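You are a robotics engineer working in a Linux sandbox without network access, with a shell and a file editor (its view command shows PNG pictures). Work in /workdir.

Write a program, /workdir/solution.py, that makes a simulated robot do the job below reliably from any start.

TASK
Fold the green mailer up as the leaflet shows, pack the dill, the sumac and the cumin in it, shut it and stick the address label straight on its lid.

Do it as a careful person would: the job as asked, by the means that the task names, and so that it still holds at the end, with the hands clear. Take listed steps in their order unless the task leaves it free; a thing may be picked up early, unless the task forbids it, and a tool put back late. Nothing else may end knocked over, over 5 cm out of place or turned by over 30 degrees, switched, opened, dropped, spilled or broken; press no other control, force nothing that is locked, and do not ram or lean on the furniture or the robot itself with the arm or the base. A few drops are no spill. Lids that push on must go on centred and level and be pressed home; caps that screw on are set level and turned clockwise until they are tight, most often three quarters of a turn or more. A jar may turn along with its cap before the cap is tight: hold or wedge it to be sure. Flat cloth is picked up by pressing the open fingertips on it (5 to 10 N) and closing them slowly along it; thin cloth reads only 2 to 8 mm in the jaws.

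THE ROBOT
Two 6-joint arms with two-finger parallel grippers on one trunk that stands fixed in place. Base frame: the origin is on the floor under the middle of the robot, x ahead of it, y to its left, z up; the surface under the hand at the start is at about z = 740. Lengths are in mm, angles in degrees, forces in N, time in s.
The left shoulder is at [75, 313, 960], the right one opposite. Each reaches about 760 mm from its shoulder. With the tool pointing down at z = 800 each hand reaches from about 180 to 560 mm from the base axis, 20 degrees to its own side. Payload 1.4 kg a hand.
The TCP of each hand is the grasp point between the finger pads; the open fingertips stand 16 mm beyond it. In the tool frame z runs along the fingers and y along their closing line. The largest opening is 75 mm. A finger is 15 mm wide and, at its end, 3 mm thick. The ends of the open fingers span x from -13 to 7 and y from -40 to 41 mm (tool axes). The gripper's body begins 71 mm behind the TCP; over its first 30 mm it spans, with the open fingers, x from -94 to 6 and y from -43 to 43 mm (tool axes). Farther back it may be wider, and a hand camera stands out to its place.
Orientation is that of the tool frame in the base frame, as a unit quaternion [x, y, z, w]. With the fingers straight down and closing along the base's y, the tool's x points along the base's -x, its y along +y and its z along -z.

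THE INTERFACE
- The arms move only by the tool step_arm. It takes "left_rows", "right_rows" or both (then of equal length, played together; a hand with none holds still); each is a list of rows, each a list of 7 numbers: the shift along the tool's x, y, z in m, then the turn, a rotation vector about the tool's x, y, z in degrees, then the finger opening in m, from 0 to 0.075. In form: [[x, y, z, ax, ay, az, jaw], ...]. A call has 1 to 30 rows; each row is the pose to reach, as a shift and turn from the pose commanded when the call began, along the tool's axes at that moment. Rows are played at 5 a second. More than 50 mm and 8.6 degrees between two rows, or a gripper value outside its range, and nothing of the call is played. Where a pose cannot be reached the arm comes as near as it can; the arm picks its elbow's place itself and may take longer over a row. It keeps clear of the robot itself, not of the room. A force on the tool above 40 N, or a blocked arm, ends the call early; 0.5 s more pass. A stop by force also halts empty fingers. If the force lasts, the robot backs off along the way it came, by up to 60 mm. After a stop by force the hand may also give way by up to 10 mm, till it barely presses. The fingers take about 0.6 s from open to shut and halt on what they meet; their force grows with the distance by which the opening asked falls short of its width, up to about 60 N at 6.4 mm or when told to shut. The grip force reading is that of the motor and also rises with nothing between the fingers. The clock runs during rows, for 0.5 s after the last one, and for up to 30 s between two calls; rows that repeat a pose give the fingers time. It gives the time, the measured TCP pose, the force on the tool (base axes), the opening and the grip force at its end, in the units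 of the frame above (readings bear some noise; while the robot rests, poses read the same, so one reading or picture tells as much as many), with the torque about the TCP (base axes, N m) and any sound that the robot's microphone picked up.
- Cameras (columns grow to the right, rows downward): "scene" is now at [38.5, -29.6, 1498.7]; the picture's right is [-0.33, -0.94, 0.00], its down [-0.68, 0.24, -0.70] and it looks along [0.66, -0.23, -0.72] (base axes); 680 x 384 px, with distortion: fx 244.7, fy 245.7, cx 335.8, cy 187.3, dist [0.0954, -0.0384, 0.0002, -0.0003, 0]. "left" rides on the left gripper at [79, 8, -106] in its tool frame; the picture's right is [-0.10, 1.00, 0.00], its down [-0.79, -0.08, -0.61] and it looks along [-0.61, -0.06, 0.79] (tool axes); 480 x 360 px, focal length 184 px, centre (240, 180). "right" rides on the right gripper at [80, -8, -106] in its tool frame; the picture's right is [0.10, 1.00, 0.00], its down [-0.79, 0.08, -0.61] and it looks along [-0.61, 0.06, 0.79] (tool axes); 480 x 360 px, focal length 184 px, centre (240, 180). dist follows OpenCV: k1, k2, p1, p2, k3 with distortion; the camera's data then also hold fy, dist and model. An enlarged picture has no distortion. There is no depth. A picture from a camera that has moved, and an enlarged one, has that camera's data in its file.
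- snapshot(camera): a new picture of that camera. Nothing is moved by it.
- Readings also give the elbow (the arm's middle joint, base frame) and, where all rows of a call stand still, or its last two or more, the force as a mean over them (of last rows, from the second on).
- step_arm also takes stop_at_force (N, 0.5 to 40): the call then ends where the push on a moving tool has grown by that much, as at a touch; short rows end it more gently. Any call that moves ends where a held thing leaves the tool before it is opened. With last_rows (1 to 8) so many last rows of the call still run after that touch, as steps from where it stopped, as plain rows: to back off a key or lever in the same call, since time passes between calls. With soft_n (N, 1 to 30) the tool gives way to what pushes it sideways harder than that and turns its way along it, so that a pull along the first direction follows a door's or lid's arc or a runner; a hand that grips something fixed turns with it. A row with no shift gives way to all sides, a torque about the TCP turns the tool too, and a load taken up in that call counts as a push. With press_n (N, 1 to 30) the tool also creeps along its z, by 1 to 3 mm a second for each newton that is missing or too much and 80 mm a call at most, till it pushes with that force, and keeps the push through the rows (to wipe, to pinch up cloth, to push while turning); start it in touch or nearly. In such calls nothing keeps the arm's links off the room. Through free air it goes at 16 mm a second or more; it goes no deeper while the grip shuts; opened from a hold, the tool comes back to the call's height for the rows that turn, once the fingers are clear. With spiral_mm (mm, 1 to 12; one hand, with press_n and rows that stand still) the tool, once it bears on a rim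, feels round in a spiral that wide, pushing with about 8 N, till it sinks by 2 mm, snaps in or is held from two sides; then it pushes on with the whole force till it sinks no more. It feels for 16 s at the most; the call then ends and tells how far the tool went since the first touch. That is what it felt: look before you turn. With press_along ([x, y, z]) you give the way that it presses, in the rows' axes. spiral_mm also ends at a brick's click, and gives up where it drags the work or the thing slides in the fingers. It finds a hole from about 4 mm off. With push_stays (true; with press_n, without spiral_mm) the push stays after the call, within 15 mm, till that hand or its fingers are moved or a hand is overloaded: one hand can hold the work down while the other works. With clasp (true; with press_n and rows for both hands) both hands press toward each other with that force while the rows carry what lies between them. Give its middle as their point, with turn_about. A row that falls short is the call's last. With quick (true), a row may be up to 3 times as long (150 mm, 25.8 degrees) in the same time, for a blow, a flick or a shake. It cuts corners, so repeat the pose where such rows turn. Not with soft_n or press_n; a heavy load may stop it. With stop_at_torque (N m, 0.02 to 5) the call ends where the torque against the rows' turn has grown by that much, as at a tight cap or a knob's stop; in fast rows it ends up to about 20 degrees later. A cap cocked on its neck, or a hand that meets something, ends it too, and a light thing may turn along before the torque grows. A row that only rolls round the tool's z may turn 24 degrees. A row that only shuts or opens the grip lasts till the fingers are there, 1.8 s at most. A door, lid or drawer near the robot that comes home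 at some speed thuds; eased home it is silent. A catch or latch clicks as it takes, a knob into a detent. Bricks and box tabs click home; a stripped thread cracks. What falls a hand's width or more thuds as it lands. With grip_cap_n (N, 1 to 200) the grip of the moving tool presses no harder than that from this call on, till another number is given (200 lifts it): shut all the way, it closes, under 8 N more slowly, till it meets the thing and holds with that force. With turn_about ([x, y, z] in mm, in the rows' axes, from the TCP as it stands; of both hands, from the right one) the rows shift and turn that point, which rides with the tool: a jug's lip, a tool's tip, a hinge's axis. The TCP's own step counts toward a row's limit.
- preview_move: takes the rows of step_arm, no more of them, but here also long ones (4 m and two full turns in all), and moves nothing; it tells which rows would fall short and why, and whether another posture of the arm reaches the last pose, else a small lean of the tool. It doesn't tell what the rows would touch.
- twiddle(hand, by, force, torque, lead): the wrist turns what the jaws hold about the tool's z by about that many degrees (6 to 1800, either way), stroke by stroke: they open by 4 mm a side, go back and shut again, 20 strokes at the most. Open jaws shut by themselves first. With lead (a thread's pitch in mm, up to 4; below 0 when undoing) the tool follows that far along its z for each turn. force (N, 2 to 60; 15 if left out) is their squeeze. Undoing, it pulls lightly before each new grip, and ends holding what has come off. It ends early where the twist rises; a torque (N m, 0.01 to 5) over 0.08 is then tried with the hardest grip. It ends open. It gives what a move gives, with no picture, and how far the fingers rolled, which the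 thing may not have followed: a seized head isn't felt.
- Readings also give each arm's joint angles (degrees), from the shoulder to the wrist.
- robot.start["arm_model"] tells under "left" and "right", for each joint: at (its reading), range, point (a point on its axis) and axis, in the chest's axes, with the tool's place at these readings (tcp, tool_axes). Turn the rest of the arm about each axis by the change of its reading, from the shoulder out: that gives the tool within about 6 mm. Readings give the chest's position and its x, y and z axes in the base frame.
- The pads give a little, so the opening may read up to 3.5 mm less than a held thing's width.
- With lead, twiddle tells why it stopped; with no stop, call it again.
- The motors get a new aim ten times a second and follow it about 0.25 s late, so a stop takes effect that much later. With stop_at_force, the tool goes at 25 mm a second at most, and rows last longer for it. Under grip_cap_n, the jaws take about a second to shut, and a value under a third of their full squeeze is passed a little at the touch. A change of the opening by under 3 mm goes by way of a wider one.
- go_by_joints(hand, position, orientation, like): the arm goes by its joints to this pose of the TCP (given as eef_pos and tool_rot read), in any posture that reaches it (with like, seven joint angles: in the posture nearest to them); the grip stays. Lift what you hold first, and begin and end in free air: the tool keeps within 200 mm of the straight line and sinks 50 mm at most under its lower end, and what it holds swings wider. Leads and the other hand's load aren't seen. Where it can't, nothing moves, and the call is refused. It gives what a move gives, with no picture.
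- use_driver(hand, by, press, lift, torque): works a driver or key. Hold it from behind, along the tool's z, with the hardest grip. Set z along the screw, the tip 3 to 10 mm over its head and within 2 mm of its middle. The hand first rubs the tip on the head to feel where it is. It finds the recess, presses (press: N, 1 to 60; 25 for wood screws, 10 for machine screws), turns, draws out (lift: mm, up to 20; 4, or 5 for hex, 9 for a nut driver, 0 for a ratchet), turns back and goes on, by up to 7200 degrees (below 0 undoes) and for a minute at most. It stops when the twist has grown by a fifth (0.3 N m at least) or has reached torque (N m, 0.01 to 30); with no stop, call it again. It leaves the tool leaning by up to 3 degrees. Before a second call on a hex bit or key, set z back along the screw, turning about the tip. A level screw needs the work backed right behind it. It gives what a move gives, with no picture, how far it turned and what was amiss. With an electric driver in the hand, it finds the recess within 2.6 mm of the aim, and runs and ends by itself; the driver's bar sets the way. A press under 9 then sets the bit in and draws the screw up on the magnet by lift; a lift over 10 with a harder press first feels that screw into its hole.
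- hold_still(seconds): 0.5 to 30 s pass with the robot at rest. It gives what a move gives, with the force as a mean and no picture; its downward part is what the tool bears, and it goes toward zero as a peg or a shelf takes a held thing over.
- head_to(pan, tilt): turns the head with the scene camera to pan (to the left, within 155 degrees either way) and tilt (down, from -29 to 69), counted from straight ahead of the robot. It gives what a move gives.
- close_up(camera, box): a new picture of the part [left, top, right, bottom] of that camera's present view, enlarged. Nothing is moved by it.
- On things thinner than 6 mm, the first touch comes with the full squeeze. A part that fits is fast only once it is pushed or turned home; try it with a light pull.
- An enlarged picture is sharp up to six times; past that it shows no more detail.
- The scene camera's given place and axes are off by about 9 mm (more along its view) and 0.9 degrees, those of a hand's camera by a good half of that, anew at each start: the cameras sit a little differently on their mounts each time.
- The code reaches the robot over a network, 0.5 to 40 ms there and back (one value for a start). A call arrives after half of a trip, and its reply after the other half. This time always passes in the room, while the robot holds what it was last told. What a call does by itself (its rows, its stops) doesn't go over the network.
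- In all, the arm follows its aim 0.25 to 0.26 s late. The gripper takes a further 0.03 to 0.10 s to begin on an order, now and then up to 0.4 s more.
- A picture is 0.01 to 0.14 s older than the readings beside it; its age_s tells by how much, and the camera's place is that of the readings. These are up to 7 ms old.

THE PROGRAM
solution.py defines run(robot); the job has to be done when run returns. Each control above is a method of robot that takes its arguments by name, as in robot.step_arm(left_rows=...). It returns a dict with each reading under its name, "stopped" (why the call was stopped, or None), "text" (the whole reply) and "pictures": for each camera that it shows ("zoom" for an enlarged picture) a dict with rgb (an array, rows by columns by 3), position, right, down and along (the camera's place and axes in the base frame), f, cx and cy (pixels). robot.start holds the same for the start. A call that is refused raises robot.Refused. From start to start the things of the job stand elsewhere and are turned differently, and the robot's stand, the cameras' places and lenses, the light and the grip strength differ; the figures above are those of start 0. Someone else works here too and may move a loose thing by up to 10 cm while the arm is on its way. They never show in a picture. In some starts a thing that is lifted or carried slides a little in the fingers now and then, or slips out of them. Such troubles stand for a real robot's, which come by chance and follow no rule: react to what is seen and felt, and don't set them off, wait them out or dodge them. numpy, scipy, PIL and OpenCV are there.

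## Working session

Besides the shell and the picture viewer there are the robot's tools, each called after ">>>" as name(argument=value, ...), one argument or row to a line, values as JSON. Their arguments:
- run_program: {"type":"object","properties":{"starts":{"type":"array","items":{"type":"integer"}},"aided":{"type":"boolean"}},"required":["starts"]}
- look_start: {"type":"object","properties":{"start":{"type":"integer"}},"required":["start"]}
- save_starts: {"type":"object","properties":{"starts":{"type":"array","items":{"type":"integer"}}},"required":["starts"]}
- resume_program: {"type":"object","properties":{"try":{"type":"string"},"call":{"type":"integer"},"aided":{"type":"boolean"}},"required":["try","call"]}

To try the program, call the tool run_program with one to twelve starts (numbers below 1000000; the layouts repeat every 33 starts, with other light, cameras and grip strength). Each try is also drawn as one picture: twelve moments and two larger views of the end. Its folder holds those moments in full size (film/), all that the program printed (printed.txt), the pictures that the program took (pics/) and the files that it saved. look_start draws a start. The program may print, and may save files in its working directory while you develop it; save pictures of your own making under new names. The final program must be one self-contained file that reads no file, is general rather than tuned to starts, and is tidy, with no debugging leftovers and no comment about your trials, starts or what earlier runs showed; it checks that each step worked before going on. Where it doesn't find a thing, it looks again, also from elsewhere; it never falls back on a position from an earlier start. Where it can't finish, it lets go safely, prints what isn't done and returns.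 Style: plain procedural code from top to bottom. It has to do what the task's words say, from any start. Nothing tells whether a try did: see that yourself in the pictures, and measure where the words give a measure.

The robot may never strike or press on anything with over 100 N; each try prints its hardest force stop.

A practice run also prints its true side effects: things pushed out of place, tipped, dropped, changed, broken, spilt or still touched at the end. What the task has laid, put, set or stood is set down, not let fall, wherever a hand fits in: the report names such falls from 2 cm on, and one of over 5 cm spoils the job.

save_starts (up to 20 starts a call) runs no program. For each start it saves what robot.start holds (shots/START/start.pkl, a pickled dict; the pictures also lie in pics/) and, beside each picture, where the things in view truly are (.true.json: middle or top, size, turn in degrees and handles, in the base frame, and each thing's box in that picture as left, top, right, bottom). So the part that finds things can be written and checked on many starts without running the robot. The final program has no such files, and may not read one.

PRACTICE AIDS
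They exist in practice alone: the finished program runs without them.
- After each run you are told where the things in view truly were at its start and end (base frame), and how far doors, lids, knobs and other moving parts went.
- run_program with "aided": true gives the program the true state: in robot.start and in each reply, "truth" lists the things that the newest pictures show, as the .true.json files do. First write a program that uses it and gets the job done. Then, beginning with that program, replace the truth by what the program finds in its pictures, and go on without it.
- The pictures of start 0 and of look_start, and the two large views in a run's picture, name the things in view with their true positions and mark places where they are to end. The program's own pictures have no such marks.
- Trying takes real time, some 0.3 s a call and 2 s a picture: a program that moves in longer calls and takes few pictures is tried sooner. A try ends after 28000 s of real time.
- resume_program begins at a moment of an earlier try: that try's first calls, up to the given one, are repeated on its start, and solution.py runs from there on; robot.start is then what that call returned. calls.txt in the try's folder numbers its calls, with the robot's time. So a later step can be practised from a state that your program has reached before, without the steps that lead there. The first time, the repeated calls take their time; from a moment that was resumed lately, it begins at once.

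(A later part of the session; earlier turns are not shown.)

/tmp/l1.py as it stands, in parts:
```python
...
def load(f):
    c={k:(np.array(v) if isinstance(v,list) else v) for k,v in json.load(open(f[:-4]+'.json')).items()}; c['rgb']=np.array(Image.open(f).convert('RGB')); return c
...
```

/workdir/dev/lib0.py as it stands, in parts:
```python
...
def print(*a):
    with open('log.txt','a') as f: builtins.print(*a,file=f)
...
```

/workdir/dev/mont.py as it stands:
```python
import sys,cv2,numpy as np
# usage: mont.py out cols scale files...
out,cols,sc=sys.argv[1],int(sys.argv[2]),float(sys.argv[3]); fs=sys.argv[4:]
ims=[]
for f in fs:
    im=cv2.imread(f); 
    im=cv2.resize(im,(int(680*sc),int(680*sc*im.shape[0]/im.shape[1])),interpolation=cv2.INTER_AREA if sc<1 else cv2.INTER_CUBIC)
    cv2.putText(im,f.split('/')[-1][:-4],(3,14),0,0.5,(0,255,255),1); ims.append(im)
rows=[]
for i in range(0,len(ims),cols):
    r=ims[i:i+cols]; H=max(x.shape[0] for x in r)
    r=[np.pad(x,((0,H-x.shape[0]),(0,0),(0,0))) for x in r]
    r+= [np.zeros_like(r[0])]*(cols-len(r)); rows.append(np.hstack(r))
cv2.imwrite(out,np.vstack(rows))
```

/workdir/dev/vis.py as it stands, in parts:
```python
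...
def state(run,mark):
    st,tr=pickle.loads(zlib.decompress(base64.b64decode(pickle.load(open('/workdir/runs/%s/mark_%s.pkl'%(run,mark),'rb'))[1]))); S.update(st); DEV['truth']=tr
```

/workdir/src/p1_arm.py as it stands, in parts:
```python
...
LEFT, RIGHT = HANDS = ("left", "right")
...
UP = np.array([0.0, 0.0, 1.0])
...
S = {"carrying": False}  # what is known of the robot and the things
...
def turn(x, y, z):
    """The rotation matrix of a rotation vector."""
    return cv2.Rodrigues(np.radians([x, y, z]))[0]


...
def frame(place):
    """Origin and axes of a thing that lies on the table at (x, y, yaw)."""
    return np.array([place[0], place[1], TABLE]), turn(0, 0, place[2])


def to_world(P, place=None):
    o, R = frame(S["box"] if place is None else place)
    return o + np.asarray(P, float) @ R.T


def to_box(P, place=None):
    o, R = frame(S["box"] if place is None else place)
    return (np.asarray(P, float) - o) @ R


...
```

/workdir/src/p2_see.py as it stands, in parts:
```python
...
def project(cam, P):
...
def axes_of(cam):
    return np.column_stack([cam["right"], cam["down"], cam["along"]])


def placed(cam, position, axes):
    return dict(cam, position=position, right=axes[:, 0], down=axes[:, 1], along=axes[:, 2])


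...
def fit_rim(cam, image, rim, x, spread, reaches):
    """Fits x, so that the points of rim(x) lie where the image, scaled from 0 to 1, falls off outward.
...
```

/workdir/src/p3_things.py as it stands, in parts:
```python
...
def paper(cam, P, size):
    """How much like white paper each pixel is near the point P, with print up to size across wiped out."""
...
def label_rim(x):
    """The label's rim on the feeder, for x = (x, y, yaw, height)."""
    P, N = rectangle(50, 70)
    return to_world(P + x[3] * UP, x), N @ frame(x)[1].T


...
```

```bash
cd /workdir && cat src/p6_pack.py src/p7_label.py
```

```text
# ---------------------------------------------------------------- packing

TINS = ("dill", "sumac", "cumin")
BOARD = 8.0


def tin_aim(P, heading, lean, jaw, lift=0, tilt=(0, 0, 0)):
    """The left hand on a tin that stands on the point P. It leans toward the heading, and tilts the tin with it."""
    R = turn(0, 0, heading) @ turn(*tilt)
    slant = np.linalg.norm(tilt)
    middle = P + (21 * sin(slant) + 11 * cos(slant) + lift) * UP
    return middle + R @ [(20 - lean) / 6, 0, (lean - 20) / 12 - 6], R @ grip_axes(0, lean), jaw, np.zeros(3)


def tin_approach(P, others):
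    """The most upright way to take the tin at P: the heading toward which the hand leans, and its lean."""
    shoulder = S["model"][LEFT]["point"][0]
    toward = np.degrees(np.arctan2(shoulder[1] - P[1], shoulder[0] - P[0]))
    for lean in range(20, 51, 5):
        for swing in (-30, -15, 0, 15):
            aim = tin_aim(P, toward + swing, lean, 64)
            camera = aim[0] + aim[1] @ [88, 0, -134]
            q = reach(LEFT, aim)
            if q is not None and q[2] > 40 and all(np.linalg.norm(camera - other) > 62 for other in others):
                return toward + swing, lean
    raise Trouble("a tin is out of reach")


def pack_tin(name, slot):
    tins = find_tins()
    P = tins.pop(name)
    heading, lean = tin_approach(P, tins.values())

    def over_box(x, y, lift, jaw=36):
        return tin_aim(to_world([x, y, CARD]), S["box"][2] + 180, lean, jaw, lift, (-8, min(0, 26 - lean), 0))

    travel(left=[tin_aim(P, heading, lean, 66, lift) for lift in (90, 32)])
    trim(LEFT)
    move(step=12, left=[tin_aim(P, heading, lean, 66)])
    move(left=[tin_aim(P, heading, lean, jaw) for jaw in (50, 38, 36, 36)])
    rq("tin", LEFT)
    S["carrying"] = True
    move(step=30, left=[tin_aim(P, heading, lean, 36, 40), over_box(-170, -45, 72), over_box(slot, -20, 72), over_box(slot, 3, 58)])
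    trim(LEFT)
    move(step=14, left=[over_box(slot, 3, 8)])
    move(step=3, left=[over_box(slot, 3, 0)])
    rq("set", LEFT)
    S["carrying"] = False
    move(left=[over_box(slot, 3, 0, jaw) for jaw in (45, 52, 52)])
    move(step=30, left=[over_box(slot, -2, 60, 52), over_box(slot, -20, 72, 52), over_box(-170, -45, 90, 60)])
    locate()
    peek()


def pack():
    for name, slot in zip(TINS, (48, 0, -48)):
        pack_tin(name, slot)
    log({k: to_box(v) for k, v in find_tins().items()})


# ---------------------------------------------------------------- shutting

LID = 55.5  # the height of the shut mailer


def lid_aim(hand, x, h, ahead, lean, jaw, push=(0, 0, 0)):
    """A hand from the side with its fingers flat to the lid, h above the lid's crease and ahead of its plane."""
    R = panel(S["fold"], "lid")[1] @ turn(-90, 0, 0)
    P = on(S["fold"], "lid", [SIDE[hand] * x, 99 + h, CARD / 2 + ahead])
    return pose(P, R @ own_axes(hand, 0, lean), jaw, push)


def beside(hand):
    return pose([SIDE[hand] * 180, -20, 115], own_axes(hand, -15, 35, -5), 40)


def tuck_aim(angle, push=0, gap=0, x=-15, radius=38):
    fold = dict(S["fold"], tuck=angle)
    return touching(on(fold, "tuck", [x, 188 + radius, -gap]), panel(fold, "tuck")[1][:, 2], own_axes(RIGHT, 0, 42, -12), push)


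def bend(hand, aim_at, peak, push, braced):
    """Pushes a flap round its crease bit by bit, as hard as it takes. A braced other hand pushes back as hard."""
    holder, angles, reached = other(hand), np.arange(0, peak + 30, 2), 0
    held = S["aim"][holder]
    p0, R0 = held[:2]
    path = np.array([aim_at(angle)[0] for angle in angles])
    for _ in range(20):
        p, R = where(holder)
        goal = min(reached + np.interp(reached, [20, 60], [14, 22]), peak + 6)
        aim, load = aim_at(goal), aim_at(reached - np.interp(reached, [20, 60], [8, -6]), push * np.interp(reached, [35, 75], [1, 0.45]))[3]
        paths = {hand: [(p + R @ R0.T @ (aim[0] - p0), *aim[1:3], load)] * 2}
        if braced:
            paths[holder] = [(*held[:3], held[3] - load * [1, 1, 0])]
        move(step=8, **paths)
        p, R = where(holder)
        reached = angles[np.linalg.norm(path - p0 - R0 @ R.T @ (where(hand)[0] - p), axis=1).argmin()]
        rq("bend %d %.1f" % (reached, push), *HANDS); peek((0, 30, 110), 130)
        if reached >= peak - 2:
            return
        push = np.clip(push + 0.1 * (goal - reached - 3), 0, 12)
    raise Trouble("a flap would not bend")


def fold_tuck():
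    """The left hand holds the lid by its edge while the right bends the tuck flap over."""
    peak = 126
    travel(left=[lid_aim(LEFT, 170, 70, 0, 60, 40), lid_aim(LEFT, 145, 56, 0, 66, 40)])
    move(step=20, left=[lid_aim(LEFT, 64, 32, 0, 68, 40)])
    trim(LEFT)
    move(left=[lid_aim(LEFT, 64, 32, 0, 68, jaw) for jaw in (20, 8, 0, 0)])
    locate()
    rest = dict(S["fold"])
    S["fold"].update(back=90, lid=10)
    held = lid_aim(LEFT, 64, 32, 0, 68, 0, -4 * UP)
    move(step=45, left=[held], right=[raised(changed(RIGHT), 40), tuck_aim(0, gap=18, x=150)])
    move(step=25, right=[tuck_aim(0, gap=18), tuck_aim(0, gap=12)])
    trim(RIGHT)
    rq("lid held", *HANDS); peek((0, 30, 120), 130)
    bend(RIGHT, tuck_aim, peak, 6, True)
    wait(2)
    peek((0, 30, 120), 130)
    move(step=15, right=[tuck_aim(a) for a in np.linspace(peak, 60, 4)] + [tuck_aim(60, gap=15)], left=[held])
    S["fold"] = rest
    move(step=30, right=[changed(RIGHT, d) for d in ([60, -10, 40], [170, -40, 0])], left=[held, lid_aim(LEFT, 64, 32, 0, 68, 0)])
    move(step=30, left=[changed(LEFT, jaw=40), changed(LEFT, [-85, 0, 25], jaw=40), beside(LEFT)])
    locate()
    rq("let", *HANDS); peek((0, 30, 100), 130)


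def wing_aim(hand, angle, push=0, gap=0):
    """The front finger on the outside of a wing that stands at angle, the rear finger behind the lid."""
    x = 81.7 + 32 * cos(angle) + (1.4 + gap) * sin(angle) + np.interp(angle, [0, 60, 120, 150], [0, 3.5, 3.5, 0])
    front = 32 * sin(angle) - (1.4 + gap) * cos(angle) + np.interp(angle, [0, 15, 50, 80, 100], [-3, 7, 7, 0, 0])
    jaw = front + np.interp(angle, [100, 125], [9, 1.4]) if angle > 100 else 41
    load = push * np.array([-SIDE[hand] * sin(angle), -max(cos(angle), 0), 0])
    return lid_aim(hand, x, np.interp(angle, [60, 130], [46, 38]), front - jaw / 2, np.interp(angle, [60, 130], [60, 69]), jaw, load)


def fold_wing(hand):
    holder, peak = other(hand), 148
    hold_front(holder, 25, 33)
    behind = wing_aim(hand, 0, gap=14)
    out = to_world([SIDE[hand] * 45, 0, 0]) - to_world([0, 0, 0])
    travel(**{hand: [lid_aim(hand, 185, 60, 50, 55, 41), (behind[0] + out, *behind[1:]), behind]})
    trim(hand)
    rq("behind", *HANDS)
    bend(hand, lambda angle, push=0: wing_aim(hand, angle, push), 72, 3, False)
    for part in np.split(np.linspace(76, peak, 9), 3):
        move(step=8, **{hand: [wing_aim(hand, a, np.interp(a, [100, 140], [1.5, 1])) for a in part]})
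        rq("wing", *HANDS); peek((SIDE[hand] * 60, 40, 100), 90)
    wait(3)
    peek((SIDE[hand] * 60, 40, 100), 90)
    move(step=20, **{hand: [wing_aim(hand, a) for a in (120, 95, 75)]})
    move(step=30, **{hand: [changed(hand, [SIDE[hand] * 60, 0, 10]), beside(hand)]})
    let_go(holder)
    locate()
    rq("let", *HANDS); peek((0, 50, 100), 130)


def right_wing():
    fold_wing(RIGHT)


def left_wing():
    fold_wing(LEFT)


def ridge_aim(angle, load=1, gap=0):
    """The flat of the right fingers on the lid's top edge, with the lid at that angle from upright."""
    P = on({"back": 90, "lid": angle}, "lid", [10, 188, CARD / 2]) + [-25, -3, 2 + gap]
    down = np.interp(angle, [12, 20, 30, 40, 50, 65], [10, 9, 7, 5, 3.5, 2.5])
    return fingertip(P, own_axes(RIGHT, -90, 58, 0), load * np.array([0, -np.interp(angle, [10, 25], [1.5, 0]), -down]))


def lid_angle():
    return S["fold"]["lid"] + S["fold"]["back"] - 90


def lower_lid():
    """Bends the lid down by its top edge, so that it stays half shut."""
    start, peak = lid_angle(), 78
    travel(right=[raised(beside(RIGHT), 60), ridge_aim(start, 0, 55)])
    move(step=15, right=[ridge_aim(start, 0, 14)])
    trim(RIGHT)
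    move(step=4, right=[ridge_aim(start, 0), ridge_aim(start, 0.5), ridge_aim(start)])
    rq("ready", RIGHT); peek((0, 20, 90), 130)
    move(step=6, right=[ridge_aim(a) for a in np.linspace(start, peak, 14)])
    wait(3)
    rq("lid", RIGHT); peek((0, 0, 80), 120)
    move(step=12, right=[ridge_aim(a, 0) for a in (peak, 60, 40)] + [ridge_aim(40, 0, 15)])
    travel(right=[changed(RIGHT, [120, -30, 10])])
    locate()
    rq("let", RIGHT); peek((0, 0, 80), 120)


def backstop(push=0, gap=0, lift=0):
    """The edges of the open left fingers against the back wall."""
    return pose([0, 53 + gap, 30 + lift], own_axes(LEFT, -90, 28, 0), 60, [0, -push, 0])


def steer_aim(lid, tuck, gap=0, x=5):
    """The right hand's front finger on the tuck flap, pushing as hard as that springs back; its rear finger is over the lid."""
    fold, jaw = {"back": 90, "lid": lid, "tuck": tuck}, 44
    P = on(fold, "tuck", [x, 188 + np.interp(lid, [52, 70], [33, 27]), -gap])
    normal, Q = panel(fold, "tuck")[1][:, 2], own_axes(RIGHT, 0, 50, -25)
    push = 0.075 * (tuck - S["fold"]["tuck"]) * normal + np.interp(lid, [52, 70], [0, 2.5]) * panel(fold, "lid")[1][:, 2]
    tip, R = touching(P, normal, Q)[:2]
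    return tip + (jaw / 2 + 3) * frame(S["box"])[1] @ [0, cos(25), sin(25)], R, jaw, frame(S["box"])[1] @ push


def home_aim(gap=0, push=0):
    """Both right fingertips on the shut lid."""
    return pose([5, -21, LID + 5 + gap], own_axes(RIGHT, 0, 50, 0), 36, -push * UP)


def shut():
    """With the left hand behind the mailer, the right pushes the tuck flap in behind the front wall and the lid home."""
    lid, tuck = lid_angle(), S["fold"]["tuck"]
    travel(left=[raised(beside(LEFT), 50), backstop(0, 20, 90), backstop(0, 14, 20)], right=[steer_aim(lid, tuck, 22, 60), steer_aim(lid, tuck, 12)])
    move(step=8, left=[backstop(0, 2)])
    trim(LEFT)
    trim(RIGHT)
    rq("ready", *HANDS); peek((0, 0, 70), 110)
    more, half, away = {hand: np.zeros(3) for hand in HANDS}, min(lid + 9, 51), frame(S["box"])[1][:, 1]
    way = [(half, t) for t in np.linspace(tuck + 10, 116, 5)] + [(52, 118), (58, 118), (64, 118), (71, 116)]
    for lid_goal, tuck_goal in way:
        aims = {RIGHT: steer_aim(lid_goal, tuck_goal)}
        aims[LEFT] = backstop(max(0, aims[RIGHT][3] @ away - 0.7))
        move(step=5, **{hand: [(*aim[:3], aim[3] + more[hand])] * 2 for hand, aim in aims.items()})
        rq("steer %s" % fmt(more[RIGHT], 1), *HANDS); peek((0, 0, 70), 110)
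        for hand, aim in aims.items():
            more[hand] = np.clip(more[hand] + 0.17 * (aim[0] - where(hand)[0]), -3, 3)
    move(step=4, left=[backstop(0, 3)], right=[changed(RIGHT, [0, -7, 0], push=(0, -1, -3)), pose([5, -26, LID + 7], own_axes(RIGHT, 0, 50, -3), 44, -5 * UP)])
    rq("down", *HANDS); peek((0, 0, 70), 110)
    move(step=25, left=[backstop(0, 14, 20), backstop(0, 20, 90), raised(beside(LEFT), 50)])
    move(step=4, right=[home_aim(0, 9)])
    wait(5)
    rq("home", RIGHT); peek((0, 0, 70), 110)
    move(step=20, right=[home_aim(), home_aim(40), beside(RIGHT)])
    locate()
    rq("free", RIGHT); peek((0, 0, 60), 110); log(true_angles())
    wait(10); peek((0, 0, 60), 110); log(true_angles())


# ---------------------------------------------------------------- the label

SPOT = np.array([19.0, 2.0])  # where the leaflet shows the label's middle
HELD = 11.0  # so much of the label's end is pinched
FREE = 70 - HELD


def feeder_aim(place, camera, lean, jaw, y=0, z=0, back=0):
    Q = grip_axes(camera, 0, -lean)
    return pose(np.array([0, HELD - 35 + y, place[3] + 1 + z]) - back * Q[:, 2], Q, jaw, place=place)


def label_approach(place):
    """The camera's side and the flattest lean with which the right hand gets at the label's free end."""
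    for lean in range(60, 29, -5):
        for camera in (0, 180):
            ways = [feeder_aim(place, camera, lean, 30, *way) for way in ((0, 0, 0), (0, 0, 35), (0, 70, 25), (10, 70, 0))]
            if all(reach(RIGHT, aim) is not None for aim in ways):
                return camera, lean
    raise Trouble("the label is out of reach")


def turn_for_label():
    camera = label_approach(find_label())[0]
    drag(np.array([435, np.clip(S["box"][1], -20, 40), -90 if camera == 0 else -62]), SHUT_HOLD)
    travel(left=[beside(LEFT)], right=[raised(beside(RIGHT), 60)])


def take_label():
    place = find_label()
    camera, lean = S["label grip"] = label_approach(place)
    log("label", place, camera, lean)

    def aim(*way):
        return feeder_aim(place, camera, lean, *way)

    def lpeek():
        scene_zoom(to_world([0, 0, 90], place), 70); hpeek(RIGHT); log_label()

    swing(RIGHT, aim(30, 0, 70, 25))
    for back, reaches in ((35, (24, 14, 8, 4, 2)), (16, (10, 5, 3))):
        move(step=15, right=[aim(30, 0, 0, back)] * 2)
        cam = hand_view(RIGHT)[0]
        place, agree = fit_rim(cam, paper(cam, to_world(place[3] * UP, place), 3), label_rim, place, [8, 8, 4, 8], reaches)
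        log("seen", place, agree)
    move(step=6, right=[aim(30, 0, 0, 14), aim(30)])
    trim(RIGHT)
    lpeek()
    move(right=[aim(jaw) for jaw in (20, 12, 6, 0, 0, 0)])
    rq("pinched", RIGHT); lpeek()
    move(step=5, right=[aim(0, 8, 17)])
    lpeek()
    move(step=5, right=[aim(0, 20, 45), aim(0, 10, 70)])
    rq("peeled", RIGHT); lpeek()


def laying_aim(camera, lean, slope, gap=0, jaw=0, out=0):
    """The right hand holding the label so that its far end is on its spot and it rises at that slope."""
    P = [SPOT[0], SPOT[1] + 35 - FREE * cos(slope) - out, LID + gap + FREE * sin(slope)]
    return pose(P, grip_axes(camera, 0, -lean), jaw)


def presser(x, y, gap=0, push=0):
    return fingertip([SPOT[0] + x, SPOT[1] + y, LID + gap], own_axes(LEFT, 0, 42, 0), -push * UP)


def lay_label():
    camera = S["label grip"][0]
    locate()
    lean = next(lean for lean in range(60, 29, -5) if all(reach(RIGHT, laying_aim(camera, lean, 10, gap)) is not None for gap in (0, 70)))
    log("lean", lean)

    def lpeek():
        peek((19, 0, 70), 70); hpeek(RIGHT); log_label()

    swing(RIGHT, laying_aim(camera, lean, 90 - lean, 50))
    move(step=12, right=[laying_aim(camera, lean, 90 - lean, 22)])
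    trim(RIGHT)
    lpeek()
    move(step=4, right=[laying_aim(camera, lean, 90 - lean, 0)])
    lpeek()
    move(step=4, right=[laying_aim(camera, lean, slope) for slope in np.linspace(90 - lean, 7, 3)])
    rq("laid", RIGHT); lpeek()
    travel(left=[presser(-90, 20, 50), presser(0, 22, 14)])
    move(step=5, left=[presser(0, 22), presser(0, 22, 0, 4), presser(0, 3, 0, 4), presser(0, 3, 0, 8)])
    rq("pinned", *HANDS); lpeek()
    move(right=[laying_aim(camera, lean, 7, 3, 7)] * 3)
    lpeek()
    move(step=4, right=[laying_aim(camera, lean, 7, 3, 7, 25)])
    rq("drawn", *HANDS); lpeek()
    travel(right=[pose([x, -55, LID + z], grip_axes(camera, 0, -slant), 7) for x, z, slant in ((80, 25, lean - 10), (170, 60, 30))])
    move(step=8, left=[presser(0, 3, 0, 4), presser(0, -31, 0, 4), presser(0, -31, 12)])
    for x in (-16, 16):
        move(step=10, left=[presser(x, 5, 12), presser(x, 5), presser(x, 5, 0, 4), presser(x, 32, 0, 4), presser(x, -31, 0, 4), presser(x, -31, 12)])
    travel(left=[presser(-40, -30, 50), parked(LEFT)])
    swing(RIGHT, parked(RIGHT))
    locate()
    lpeek(); log(true_angles())


STEPS = [wake_up, survey, calibrate_arms, square_blank, raise_lid, move_back, raise_front, crease_front, crease_back,
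         left_ears, right_ears, hold_ears, roll_left, change_hands, roll_right, free_box,
         pack, fold_tuck, right_wing, left_wing, lower_lid, shut,
         turn_for_label, take_label, lay_label]
```

```bash
cd /workdir && cat src/aids.py dev/build.py dev/l.sh dev/vis.py dev/mock2.py dev/mockx.py dev/chk.py; ls; ls tries 2>/dev/null | tail -5
```

```text
# ---------------------------------------------------------------- practice aids (not in the final program)
import pickle, base64, zlib, builtins, time as _time
np.set_printoptions(precision=1, suppress=True, linewidth=220)
DEV = dict(calls=0, truth={}, t0=_time.process_time())


def log(*a):
    with open('log.txt', 'a') as f:
        builtins.print(*[round(float(x), 1) if isinstance(x, (float, np.floating)) else x for x in a], file=f)


class Counted:
    def __init__(self, robot):
        self.r = robot; self.start = robot.start; self.Refused = robot.Refused
        self.keep(robot.start)

    def keep(self, reply):
        t = reply.get('truth')
        if t:
            t = t['things'] if isinstance(t, dict) else t
            DEV['fresh'] = {x['name'] for x in t}
            DEV['truth'].update({x['name']: x for x in t})

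    def __getattr__(self, name):
        def call(**k):
            try:
                reply = getattr(self.r, name)(**k)
            except self.Refused as e:
                log('REFUSED', name, str(e)[:200]); raise
            DEV['calls'] += 1
            self.keep(reply)
            for line in reply.get('text', '').split('\n'):
                if name in ('step_arm', 'hold_still') and line and not line.startswith(('clock', 'left_', 'right_', 'chest', 'head', 'left joints', 'right joints', 'stops so far', 'truth')):
                    log('  #%d TEXT' % DEV['calls'], line[:200])
            return reply
        return call


def note_miss(hand, tip, q, miss):
    if miss > 12 or miss > 1.5 and DEV.get('lastmiss') != DEV['calls']:
        DEV['lastmiss'] = DEV['calls']
        log('UNREACH', hand, to_box(tip), q, miss)


def note_reply(reply):
    if reply['stopped']:
        log('  #%d STOPPED' % DEV['calls'], reply['stopped'])


def note_picture(reply):
    pass


def short(name):
    n = name.replace('green mailer ', '')
    return {'lid': 'lid', 'tuck flap': 'tuck', 'left lid wing': 'lwg', 'right lid wing': 'rwg'}.get(n) or ''.join(w[0] for w in n.split())


def true_angles():
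    return {short(k): v['now'] for k, v in DEV['truth'].items() if 'now' in v}


def true_box():
    m = DEV['truth'].get('green mailer')
    return m and np.array([*m['centre'][:2], m['yaw']])


def fmt(v, d=0):
    return '[' + ' '.join('%g' % (round(float(x), d) + 0) for x in v) + ']'


def angs(tag=''):
    m = DEV['truth'].get('green mailer')
    if not m or 'dev_frame' not in S:
        return
    off = true_place() - S['box']; last = DEV.setdefault('last', {}); out = []
    for k, v in true_angles().items():
        if abs(v - last.get(k, 0)) > 1.4:
            last[k] = v; out.append('%s=%.0f' % (k, v))
    off = np.r_[turn(0, 0, -S['box'][2])[:2, :2] @ off[:2], off[2]]
    if np.abs(true_place() - last.get('box', 0)).max() > 2.5:
        last['box'] = true_place(); out.append('box' + fmt(true_place()))
    if np.abs(off).max() > 1.6: out.append('off' + fmt(off))
    if m['tilt'] > 1 or m['centre'][2] > 742.5: out.append('z%g tilt%g' % (m['centre'][2] - 741, m['tilt']))
    if out: log('    ', tag, *out)


def rq(tag, *hands):
    B = frame(S['box'])[1]; out = []
    for h in hands:
        tip, R = where(h); aim = S['aim'][h]; rot = B.T @ turn_of(R @ aim[1].T)
        out += [h[0].upper() + fmt(to_box(tip)), 'e' + fmt(B.T @ (tip - aim[0])), 'F' + fmt(B.T @ force(h))]
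        if np.abs(rot).max() > 2: out.append('r' + fmt(rot))
        if opening(h) > 0.5: out.append('op%.1f g%.0f' % (opening(h), S['reply'][h + '_grip_force']))
    log('#%d t%.0f' % (DEV['calls'], S['reply']['clock']), tag, *out)
    angs()


def see(*names):
    """Small zooms that make the truth of these panels fresh."""
    mid = {'front': (0, -72), 'back': (0, 72), 'lid': (0, 143), 'tuck': (0, 210), 'front ear': (108, -72), 'back ear': (108, 72), 'wing': (100, 145), 'outer': (120, 0), 'top': (149, 0), 'inner': (178, 0)}
    for n in names:
        x, y = mid[n.replace('left ', '').replace('right ', '')]
        scene_zoom(to_world(on(S['fold'], n, [-x if 'left' in n else x, y, 0])), 65)
    locate(); angs()


def peek(P=(0, 20, 40), radius=110):
    scene_zoom(to_world(P), radius); angs()


def hpeek(hand):
    S['robot'].snapshot(camera=hand)


def mark(name):
    state = {k: v for k, v in S.items() if k != 'robot'}
    if 'wide' in state: state['wide'] = dict(state['wide'], rgb=np.zeros_like(state['wide']['rgb']))
    state['reply'] = {k: v for k, v in state['reply'].items() if k not in ('pictures', 'truth', 'text')}
    pickle.dump((DEV['calls'], base64.b64encode(zlib.compress(pickle.dumps((state, DEV['truth'])))).decode()), open('mark_%s.pkl' % name, 'wb'))
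    log('=== MARK', name, DEV['calls'], 't%.0f' % S['reply']['clock'])


def dev_run(robot, stages, resume=None):
    if resume:
        DEV['calls'] = resume[0]
        state, DEV['truth'] = pickle.loads(zlib.decompress(base64.b64decode(resume[1])))
        DEV['fresh'] = set()
        S.update(state)
    S['robot'] = Counted(robot)
    try:
        for stage in stages:
            stage()
            mark(stage.__name__)
    except Trouble as t:
        log('TROUBLE', t); angs(); peek()
    except Exception:
        import traceback; log(traceback.format_exc()[-900:])


def note_frame():
    t = true_box()
    if t is not None:
        S['dev_frame'] = (t, S['box'].copy())
    log('frame', S['box'], 'true', t, 'head', S['head'], 'edge', S['edge'][0], S['edge'][1] * 57)


def mine(P):
    t, m = S['dev_frame']
    return to_world(to_box(P, t), m)


def true_place():
    t = true_box()
    return np.r_[mine([t[0], t[1], TABLE])[:2], t[2] - S['dev_frame'][0][2] + S['dev_frame'][1][2]]


LONG = {'fw': 'front', 'bw': 'back', 'lid': 'lid', 'tuck': 'tuck'}
for _h in HANDS:
    for _a, _b in (('fe', 'front ear'), ('be', 'back ear'), ('ow', 'outer'), ('wt', 'top'), ('iw', 'inner'), ('wg', 'wing')):
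        LONG[_h[0] + _a] = _h + ' ' + _b


def locate():
    if 'dev_frame' in S:
        S['box'] = true_place()
        S['fold'].update({LONG[k]: v for k, v in true_angles().items()})


def find_tins():
    if 'wide' in S and 'dev_frame' in S: scene_view()
    return {n: mine(np.array(DEV['truth'][n]['centre']) - [0, 0, 11]) for n in TINS}


def find_label():
    if 'wide' in S and 'dev_frame' in S: scene_view()
    t = DEV['truth']['address label']
    return np.r_[mine(np.array(t['centre']))[:2], t['yaw'] - S['dev_frame'][0][2] + S['dev_frame'][1][2], FEEDER]


def log_label():
    t = DEV['truth']['address label']
    log('     label', fmt(to_box(mine(np.array(t['centre'])))), 'yaw', t['yaw'] - true_box()[2], 'tilt', t['tilt'], 'z', fmt(np.array(t['foot_top_z']) - 740), {k: v for k, v in t.items() if k not in ('name', 'centre', 'size', 'yaw', 'tilt', 'foot_top_z', 'box')} or '')
"""build.py stage1,stage2,... [run folder prefix:mark]  -> solution.py (dev build)"""
import sys,glob,pickle,py_compile,os
os.chdir('/workdir')
src=''.join(open(f).read() for f in sorted(glob.glob('src/p[0-8]*.py')))+open('src/aids.py').read()
if os.path.exists('src/x.py'): src+='\n\n'+open('src/x.py').read()
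res=None
if len(sys.argv)>2:
    d,m=sys.argv[2].split(':'); d=sorted(glob.glob('runs/%s*'%d))[-1]; res=pickle.load(open('%s/mark_%s.pkl'%(d,m),'rb'))
    print('resume try',d.split('/')[1],'call',res[0])
st=sys.argv[1]
if '..' in st or st=='all':
    ns={}; exec(src,ns); names=[f.__name__ for f in ns['STEPS']]
    out=[]
    for s in st.split(','):
        if s=='all': out+=names
        elif '..' in s:
            a,b=s.split('..'); out+=names[names.index(a) if a else 0:names.index(b)+1 if b else None]
        else: out.append(s)
    st=','.join(out)
src+='\n\ndef run(robot):\n    dev_run(robot, [%s], %r)\n'%(st,res)
open('solution.py','w').write(src); py_compile.compile('solution.py'); os.system('date')
#!/bin/bash
# l.sh [from-mark] [cols] [scale]: logs of the last run's tries, montage of their pictures
cd /workdir; date; n=$(ls runs | tail -1 | cut -d_ -f1)
for d in runs/${n}_*; do echo "##### $d"; python3 - "$d" "$1" <<'P'
import re,sys
s=open(sys.argv[1]+'/log.txt').read()
if sys.argv[2] and 'MARK '+sys.argv[2] in s: s=s[s.index('=== MARK '+sys.argv[2]):]
s=re.sub(r'\n {4,}',' | ',s); s=re.sub(r' +',' ',s).replace('[ ','[').replace(' ]',']'); s=re.sub(r'(\d)\.(?=[ \]])',r'\1',s).replace('-0 ','0 ').replace('-0]','0]')
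print('\n'.join(l[:600] for l in s.split('\n')))
P
done
fs=$(for d in runs/${n}_*; do ls $d/pics/*.png | grep -v -E '/000_' | grep -E "${PAT:-zoom}" | tail -${N:-4}; done); [ -n "$fs" ] && python3 dev/mont.py /tmp/m.png ${2:-4} ${3:-0.6} $fs
exec(open('/workdir/dev/chk.py').read())
import json
from PIL import Image
def load(f):
    c={k:(np.array(v) if isinstance(v,list) else v) for k,v in json.load(open(f[:-4]+'.json')).items()}; c['rgb']=np.array(Image.open(f).convert('RGB')); return c
def state(run,mark):
    st,tr=pickle.loads(zlib.decompress(base64.b64decode(pickle.load(open('/workdir/runs/%s/mark_%s.pkl'%(run,mark),'rb'))[1]))); S.update(st); DEV['truth']=tr
"""dry run of the dev build on a kinematic stand-in: mock2.py start [start ...]"""
import sys
src=open('/workdir/dev/mock.py').read().split("if __name__")[0]; exec(src)
LAY=pickle.load(open('/workdir/dev/layouts.pkl','rb'))
class M2(Mock):
    def go_by_joints(s,hand,position,orientation): s.c[hand]=(np.array(position),Rot.from_quat(orientation).as_matrix()); return s.reply()
os.makedirs('/tmp/mock',exist_ok=True); os.chdir('/tmp/mock')
for st in map(int,sys.argv[1:]):
    os.system('rm -f *'); ns={}; exec(open('/workdir/solution.py').read(),ns); m=M2(st); del m.start['truth']; m.r.pop('truth'); Z=ns['S']
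    def survey(): Z['box']=LAY[st]['place'].astype(float); Z['edge']=np.array([LAY[st]['edge'][0],0.]); Z['wide']=m.start['pictures']['scene']
    def nop(*a,**k): pass
    ns['survey']=survey
    for k in('calibration_shot','finish_calibration','locate_flat','locate','rq','peek','hpeek','trim'): ns[k]=nop
    def mark(name): print('  --',name,m.n) if len(sys.argv)==2 else 0
    ns['mark']=mark
    if os.path.exists('/workdir/dev/mockx.py'): exec(open('/workdir/dev/mockx.py').read())
    print('START',st); ns['run'](m); print('calls',m.n,'clock',round(m.r['clock']),flush=True)
    os.system('grep -A12 -E "Traceback|File " log.txt | tail -12; grep -E "UNREACH|TROUBLE" log.txt | head -8')
def both(**k): return {h+' '+n.replace('_',' '):v for h in ('left','right') for n,v in k.items()}
AFTER={'raise_lid':{'back':43,'lid':0},'raise_front':{'front':60},'crease_front':{'front':80},'crease_back':{'back':79},
 'hold_ears':{'back':85,'front':87},'fold_tuck':{'tuck':72},'right_wing':{'right wing':85},'left_wing':{'left wing':85},'lower_lid':{'lid':44},'shut':{'lid':90,'tuck':90,'left wing':90,'right wing':90}}
for _h in ('left','right'): AFTER['roll_'+_h]={_h+' outer':90,_h+' top':82,_h+' inner':98,_h+' back ear':90,_h+' front ear':90}
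def mark(name):
    if len(sys.argv)==2: print('  --',name,m.n,round(m.r['clock']))
    Z['fold'].update(AFTER.get(name,{}))
ns['mark']=mark
ns['see']=nop; ns['angs']=nop; ns['scene_zoom']=nop; ns['true_angles']=lambda:{'lwt':90,'rwt':90}
def find_tins(): return {n:np.array(LAY[st]['T'][n]['centre'])-[0,0,11] for n in ns['TINS']}
ns['find_tins']=find_tins
def wrap_(name,after):
    f=ns[name]
    def g(*a,**k): r=f(*a,**k); after(*a,**k); return r
    ns[name]=g
wrap_('fold_ear',lambda h,w:Z['fold'].update({h+' '+w+' ear':84}))
wrap_('drag',lambda goal,*a:Z.update(box=np.array(goal)))
_travel=ns['travel']; _step=m.step_arm; SHORT={v:k for k,v in ns['LONG'].items()}
def travel(**p):
    m.free=list(p); _travel(**p); m.free=None
m.free=None; ns['travel']=travel
def card(h,p,R,j):
    B=ns['frame'](Z['box'])[1]
    D=[d for d in dists({SHORT[k]:v for k,v in Z['fold'].items()},{h[0].upper():(ns['to_box'](p+16*R[:,2]),B.T@R,j)},3) if d[2]!='table']
    return D[0] if D else None
m.card=card

def find_label(): T=LAY[st]['T']['address label']; return np.array([*T['centre'][:2],T['yaw'],75],float)
ns['find_label']=find_label; ns['log_label']=nop
ns['hand_view']=lambda h:(None,None); ns['paper']=nop; ns['fit_rim']=lambda c,i,r,x,*a:(x,1)
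"""offline checks with the real code base: exec this file"""
import sys,pickle,glob,builtins
sys.path.insert(0,'/workdir/dev')
import geo
for f in sorted(glob.glob('/workdir/src/p[0-8]*.py'))+['/workdir/src/aids.py']: exec(open(f).read())
log=print
def note_miss(*a): pass
_st=pickle.load(open('/workdir/shots/27/start.pkl','rb'))
S.update(reply=_st,model={h:arm_model(_st,h) for h in HANDS},cal={h:np.r_[np.zeros(18),.4,0,0] for h in HANDS},box=np.array([372,20,-90.]),fold={},edge=np.array([270,0.]))
SHORT={v:k for k,v in LONG.items()}
def ik(h,aim):
    best=None; d=aim[0]-S['model'][h]['point'][0]; a=np.degrees(np.arctan2(d[1],d[0]))
    for j6 in(0,-80,80):
        q,e=solve(h,aim[0],aim[1],np.array([a,40,90,45,90,j6]))
        if best is None or e<best[1]: best=(q,e)
        if e<.2: break
    return best
def caps(h,q):
    P,Q,p,ax=true_chain(h,q); w=P+Q@[-44,0,-110]; s=np.sign((p[5]-p[4])@ax[4]) or 1
    return [('fore',p[2],p[3],38),('wrist',p[3],p[4],45),('yawm',p[4]-ax[4]*30,p[4]+ax[4]*80*s,35),('roll',p[5],w,34),('camc',P+Q@[-20,0,-125],P+Q@[88,0,-118],24),('bodyc',P+Q@[-70,0,-90],P+Q@[-20,0,-90],40)]
def segpts(a,b): return a+np.linspace(0,1,10)[:,None]*(b-a)
def cardpts(A):
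    out={}
    for k,(p,R) in geo.panel_poses(A).items():
        V=geo.BP[k][::2]; out[k]=p+np.vstack([segpts(a,b) for a in V for b in V])@R.T
    return out
def check(fold,lim=18,show=None,**aims):
    A={SHORT.get(k,k):v for k,v in fold.items()}; B=frame(S['box'])[1]
    H={h[0].upper():(to_box(a[0]),B.T@a[1],a[2]) for h,a in aims.items()}
    D=geo.dists(A,H,lim); seen={}
    for x,a,b in D: seen.setdefault((a[0],a[1:4] in('tip',),b[0] if b[0] in 'LR' else b),'%s-%s %.0f'%(a,b,x))
    out=list(seen.values()); C={}; CP=cardpts(A)
    for h,a in aims.items():
        q,e=ik(h,a); C[h]=caps(h,q)
        if e>1: out.append('%s IK %.0f %s'%(h,e,q.round(0)))
        for n,u,v,r in C[h]:
            P=segpts(u,v); g=np.linalg.norm(np.maximum(np.c_[P[:,0]-160,np.abs(P[:,1])-440,P[:,2]-880],0),axis=1).min()-r
            if g<12: out.append('%s-platform %.0f'%(h[0]+n,g))
            if n in('camc','bodyc'): continue
            g=min((np.linalg.norm(to_box(P)[:,None]-V,axis=2).min()-r,k) for k,V in CP.items())
            if g[0]<lim+12: out.append('%s-%s %.0f'%(h[0]+n,g[1],g[0]))
    if len(C)==2:
        g=min((np.linalg.norm(segpts(a[1],a[2])[:,None]-segpts(b[1],b[2]),axis=2).min()-a[3]-b[3],a[0],b[0]) for a in C[LEFT] for b in C[RIGHT])
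        if g[0]<40: out.append('arms %.0f %s %s'%g)
    if show is not None: show.append(geo.draw(A,H))
    return ', '.join(out)
__pycache__
dev
pics
runs
shots
solution.py
src
start0
```

```bash
cd /workdir && ls runs | tail -3 && d=$(ls -d runs/057*) && ls $d $d/pics | tr '\n' ' ' | cut -c1-2500; echo; N=0 dev/l.sh turn_for_label | sed 's/op2\.[0-9] g5[0-9]//g; s/| off\[[-0-9 ]*\]//g' | cut -c1-260
```

```text
055_start27
056_start27
057_start27
runs/057_start27: calls.txt film film.png log.txt mark_fold_tuck.pkl mark_lay_label.pkl mark_left_wing.pkl mark_lower_lid.pkl mark_right_wing.pkl mark_shut.pkl mark_take_label.pkl mark_turn_for_label.pkl pics printed.txt solution.py  runs/057_start27/pics: 320_scene.json 320_scene.png 330_zoom.json 330_zoom.png 332_zoom.json 332_zoom.png 334_zoom.json 334_zoom.png 336_zoom.json 336_zoom.png 338_zoom.json 338_zoom.png 340_zoom.json 340_zoom.png 342_zoom.json 342_zoom.png 344_zoom.json 344_zoom.png 347_zoom.json 347_zoom.png 349_zoom.json 349_zoom.png 351_zoom.json 351_zoom.png 355_zoom.json 355_zoom.png 365_zoom.json 365_zoom.png 367_zoom.json 367_zoom.png 369_zoom.json 369_zoom.png 372_zoom.json 372_zoom.png 374_zoom.json 374_zoom.png 376_zoom.json 376_zoom.png 378_zoom.json 378_zoom.png 380_zoom.json 380_zoom.png 382_zoom.json 382_zoom.png 387_zoom.json 387_zoom.png 399_zoom.json 399_zoom.png 401_zoom.json 401_zoom.png 403_zoom.json 403_zoom.png 405_zoom.json 405_zoom.png 407_zoom.json 407_zoom.png 409_zoom.json 409_zoom.png 411_zoom.json 411_zoom.png 413_zoom.json 413_zoom.png 418_zoom.json 418_zoom.png 425_zoom.json 425_zoom.png 428_zoom.json 428_zoom.png 431_zoom.json 431_zoom.png 438_zoom.json 438_zoom.png 440_zoom.json 440_zoom.png 442_zoom.json 442_zoom.png 444_zoom.json 444_zoom.png 447_zoom.json 447_zoom.png 449_zoom.json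 449_zoom.png 451_zoom.json 451_zoom.png 453_zoom.json 453_zoom.png 455_zoom.json 455_zoom.png 457_zoom.json 457_zoom.png 459_zoom.json 459_zoom.png 463_zoom.json 463_zoom.png 465_zoom.json 465_zoom.png 468_zoom.json 468_zoom.png 469_scene.json 469_scene.png 478_scene.json 478_scene.png 481_right.json 481_right.png 483_right.json 483_right.png 486_zoom.json 486_zoom.png 487_right.json 487_right.png 489_zoom.json 489_zoom.png 490_right.json 490_right.png 492_zoom.json 492_zoom.png 493_right.json 493_right.png 495_zoom.json 495_zoom.png 496_right.json 496_right.png 501_zoom.json 501_zoom.png 502_right.json 502_right.png 504_zoom.json 504_zoom.png 505_right.json 505_right.png 507_zoom.json 507_zoom.png 508_right.json 508_right.png 511_zoom.json 511_zoom.png 512_right.json 512_right.png 514_zoom.json 514_zoom.png 515_right.json 515_right.png 517_zoom.json 517_zoom.png 518_right.json 518_right.png 526_zoom.json 526_zoom.png 527_right.json 527_right.png 

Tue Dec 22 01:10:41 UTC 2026
##### runs/057_start27
=== MARK turn_for_label 424 t643
label [479.7 -333.1 -94.4 75] 0 60
seen [478.7 -334.8 -93.5 84.7] 1.0
seen [480.3 -335.7 -93.7 82.7] 1.0 | label [371 21 75] yaw -12.0 tilt 0 z [75 76] 
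#435 t654 pinched R[369 -3 89] e[0 0 5] F[-3 -11 9] | label [369 12 94] yaw -12.0 tilt 57 z [73 114] | label [372 24 83] yaw -11.0 tilt 6 z [73 93] 
#441 t658 peeled R[369 5 150] e[-2 -2 -3] F[1 1 -4] | label [372 31 132] yaw -10.0 tilt 34 z [112 152] 
=== MARK take_label 443 t658
lean 60 | label [12 13 95] yaw 1.0 tilt 33 z [71 120] | label [14 14 76] yaw 0.0 tilt 25 z [55 97] 
#453 t668 laid R[18 -21 65] e[-1 1 2] F[0 0 3] | label [16 11 65] yaw 1.0 tilt 3 z [54 76] 
#457 t672 pinned L[14 10 59] e[-5 5 0] F[3 4 2] R[19 -21 65] e[0 1 2] F[-1 1 3] | label [17 10 65] yaw 0.0 tilt 3 z [54 77]  | label [18 10 58] yaw 0.0 tilt 3 z [54 63] 
#463 t676 drawn L[14 10 58] e[-5 5 0] F[1 3 2] R[21 -48 63] e[2 -2 -3] F[-2 2 -2] op6.3 g0   | label [18 9 56] yaw 0.0 tilt 3 z [53 59] | box[391 27 -85] | label [18 10 56] yaw 0.0 tilt 2 z [54 57] 
{'riw': 98.7, 'rwt': 80.4, 'row': 89.5, 'rfe': 89.4, 'rbe': 89.3, 'liw': 97.0, 'lwt': 82.2, 'lfe': 89.4, 'low': 89.5, 'lbe': 89.3, 'bw': 91.4, 'fw': 88.9, 'lwg': 88.8, 'lid': 90.2, 'rwg': 88.8, 'tuck': 89.3}
=== MARK lay_label 473 t695
```

```bash
cd /workdir && d=runs/057_start27/pics; python3 dev/mont.py /tmp/m.png 3 1.0 $d/483_right.png $d/487_right.png $d/490_right.png $d/486_zoom.png $d/489_zoom.png $d/492_zoom.png; python3 -c "
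import pickle
L=pickle.load(open('dev/layouts.pkl','rb'))
print(L[27]['T'].keys()); 
for k in L[27]['T']:
    if 'feeder' in k or 'label' in k or 'leaf' in k: print(L[27]['T'][k])
"; head -c 1500 runs/057_start27/calls.txt | tail -5; tail -3 runs/057_start27/calls.txt | cut -c1-300
```

```text
dict_keys(['green mailer', 'dill', 'green mailer inside', 'sumac', 'cumin', 'address label', 'label feeder', 'green mailer right inner wall', 'green mailer right wall top', 'white parcel board', 'green mailer right outer wall', 'green mailer right front ear', 'green mailer right back ear'])
{'name': 'address label', 'centre': [474.0, -328.0, 815.0], 'size': [50.0, 70.0, 0.0], 'yaw': -94.0, 'tilt': 0, 'foot_top_z': [815.0, 816.0], 'box': [247, 197, 281, 226]}
{'name': 'label feeder', 'centre': [521.0, -331.0, 777.0], 'size': [120.0, 118.0, 75.0], 'yaw': -94.0, 'tilt': 0, 'foot_top_z': [740.0, 815.0], 'box': [226, 185, 288, 247]}
75 122.5 s step_arm
76 124.1 s step_arm
77 126.1 s step_arm
78 128.1 s step_arm
79 131.1 s ste471 695.4 s step_arm
472 695.5 s close_up
473 695.5 s snapshot
```

View /tmp/m.png

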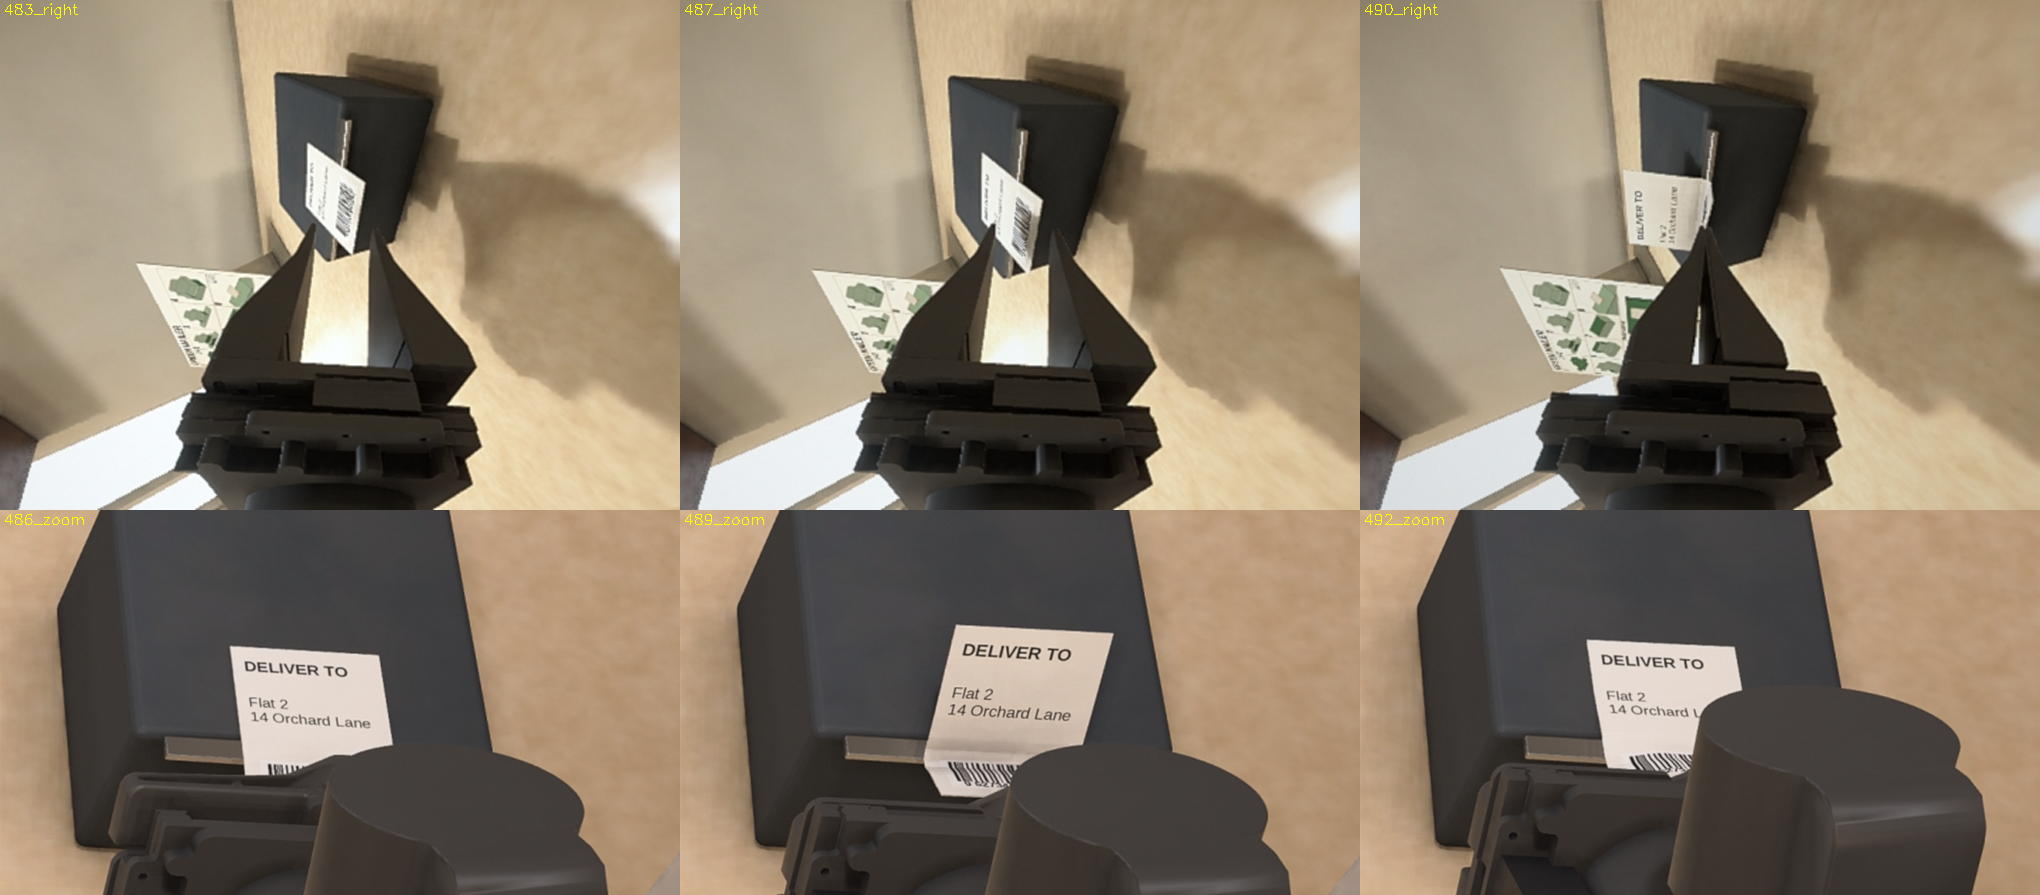

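```bash
cd /workdir && cat > /tmp/v1.py <<'E'
exec(open('/workdir/dev/vis.py').read())
state('057_start27','take_label')
h=RIGHT; off,ax=S['mount'][h]; cal=S['cal'][h]
print(cal)
ims=[]
for n in (481,483,487):
    c=load('/workdir/runs/057_start27/pics/%d_right.png'%n)
    R=axes_of(c)@ax.T; p=c['position']-R@off
    cam=placed(c,p+R@(off+cal[12:15]),R@turn(*cal[15:18])@ax)
    best=None
    for dx in(-15,0,15):
      for dy in(-15,0,15):
        for dz in (-12,0,12):
          x0=np.array([480+dx,-335+dy,-94,80+dz])
          x,ag=fit_rim(cam,paper(cam,to_world(x0[3]*UP,x0),3),label_rim,x0,[18,18,14,18],(14,8,4,2))
          if best is None or ag>best[1]: best=(x,ag)
    x=best[0]
    tip=p+16*R[:,2]
    print(n,best,'tip in label frame',to_box(tip,x)-[0,0,x[3]],'near edge in tool',R.T@(to_world([0,-35,x[3]],x)-p), 'z axis', frame(x)[1].T@R[:,2])
    im=cv2.resize(c['rgb'],None,fx=3,fy=3,interpolation=cv2.INTER_CUBIC)
    for u in project(cam,label_rim(x)[0]): cv2.circle(im,tuple((u*3).astype(int)),2,(255,0,0),-1)
    for u in project(cam,p+np.array([[5,-15,16],[5,15,16],[-7,-15,16],[-7,15,16]])@R.T): cv2.circle(im,tuple((u*3).astype(int)),2,(0,255,0),-1)
    for u in project(cam,to_world([[xx,-12,x[3]] for xx in range(-50,51,5)],x)): cv2.circle(im,tuple((u*3).astype(int)),2,(0,0,255),-1)
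    ims.append(im[150:650,500:950])
Image.fromarray(np.hstack(ims)).save('/tmp/m.png')
E
python3 /tmp/v1.py
```

```text
[-0.3  0.1  0.4  2.3 -0.6  1.  17.1 -5.9 -1.9 -0.3 -0.6 -0.  -3.  -1.4  2.   0.3  0.1 -0.1  0.3  0.3  0.5]
481 (array([ 460.9, -326.1,  -91.9,   92.8]), np.float64(0.8958333333333334)) tip in label frame [ -4.5 -52.7  10.8] near edge in tool [ 3.8  1.2 36.8] z axis [ 0.   0.9 -0.5]
483 (array([ 461.2, -328.4,  -92.2,   91.5]), np.float64(0.9375)) tip in label frame [ -3.2 -38.   10. ] near edge in tool [ 3.1  7.3 23.5] z axis [ 0.   0.9 -0.5]
487 (array([ 476. , -325.4,  -91.4,   87.3]), np.float64(0.7708333333333334)) tip in label frame [  1.2 -37.8   2.9] near edge in tool [-1.3  1.3 19.8] z axis [ 0.   0.9 -0.5]
```

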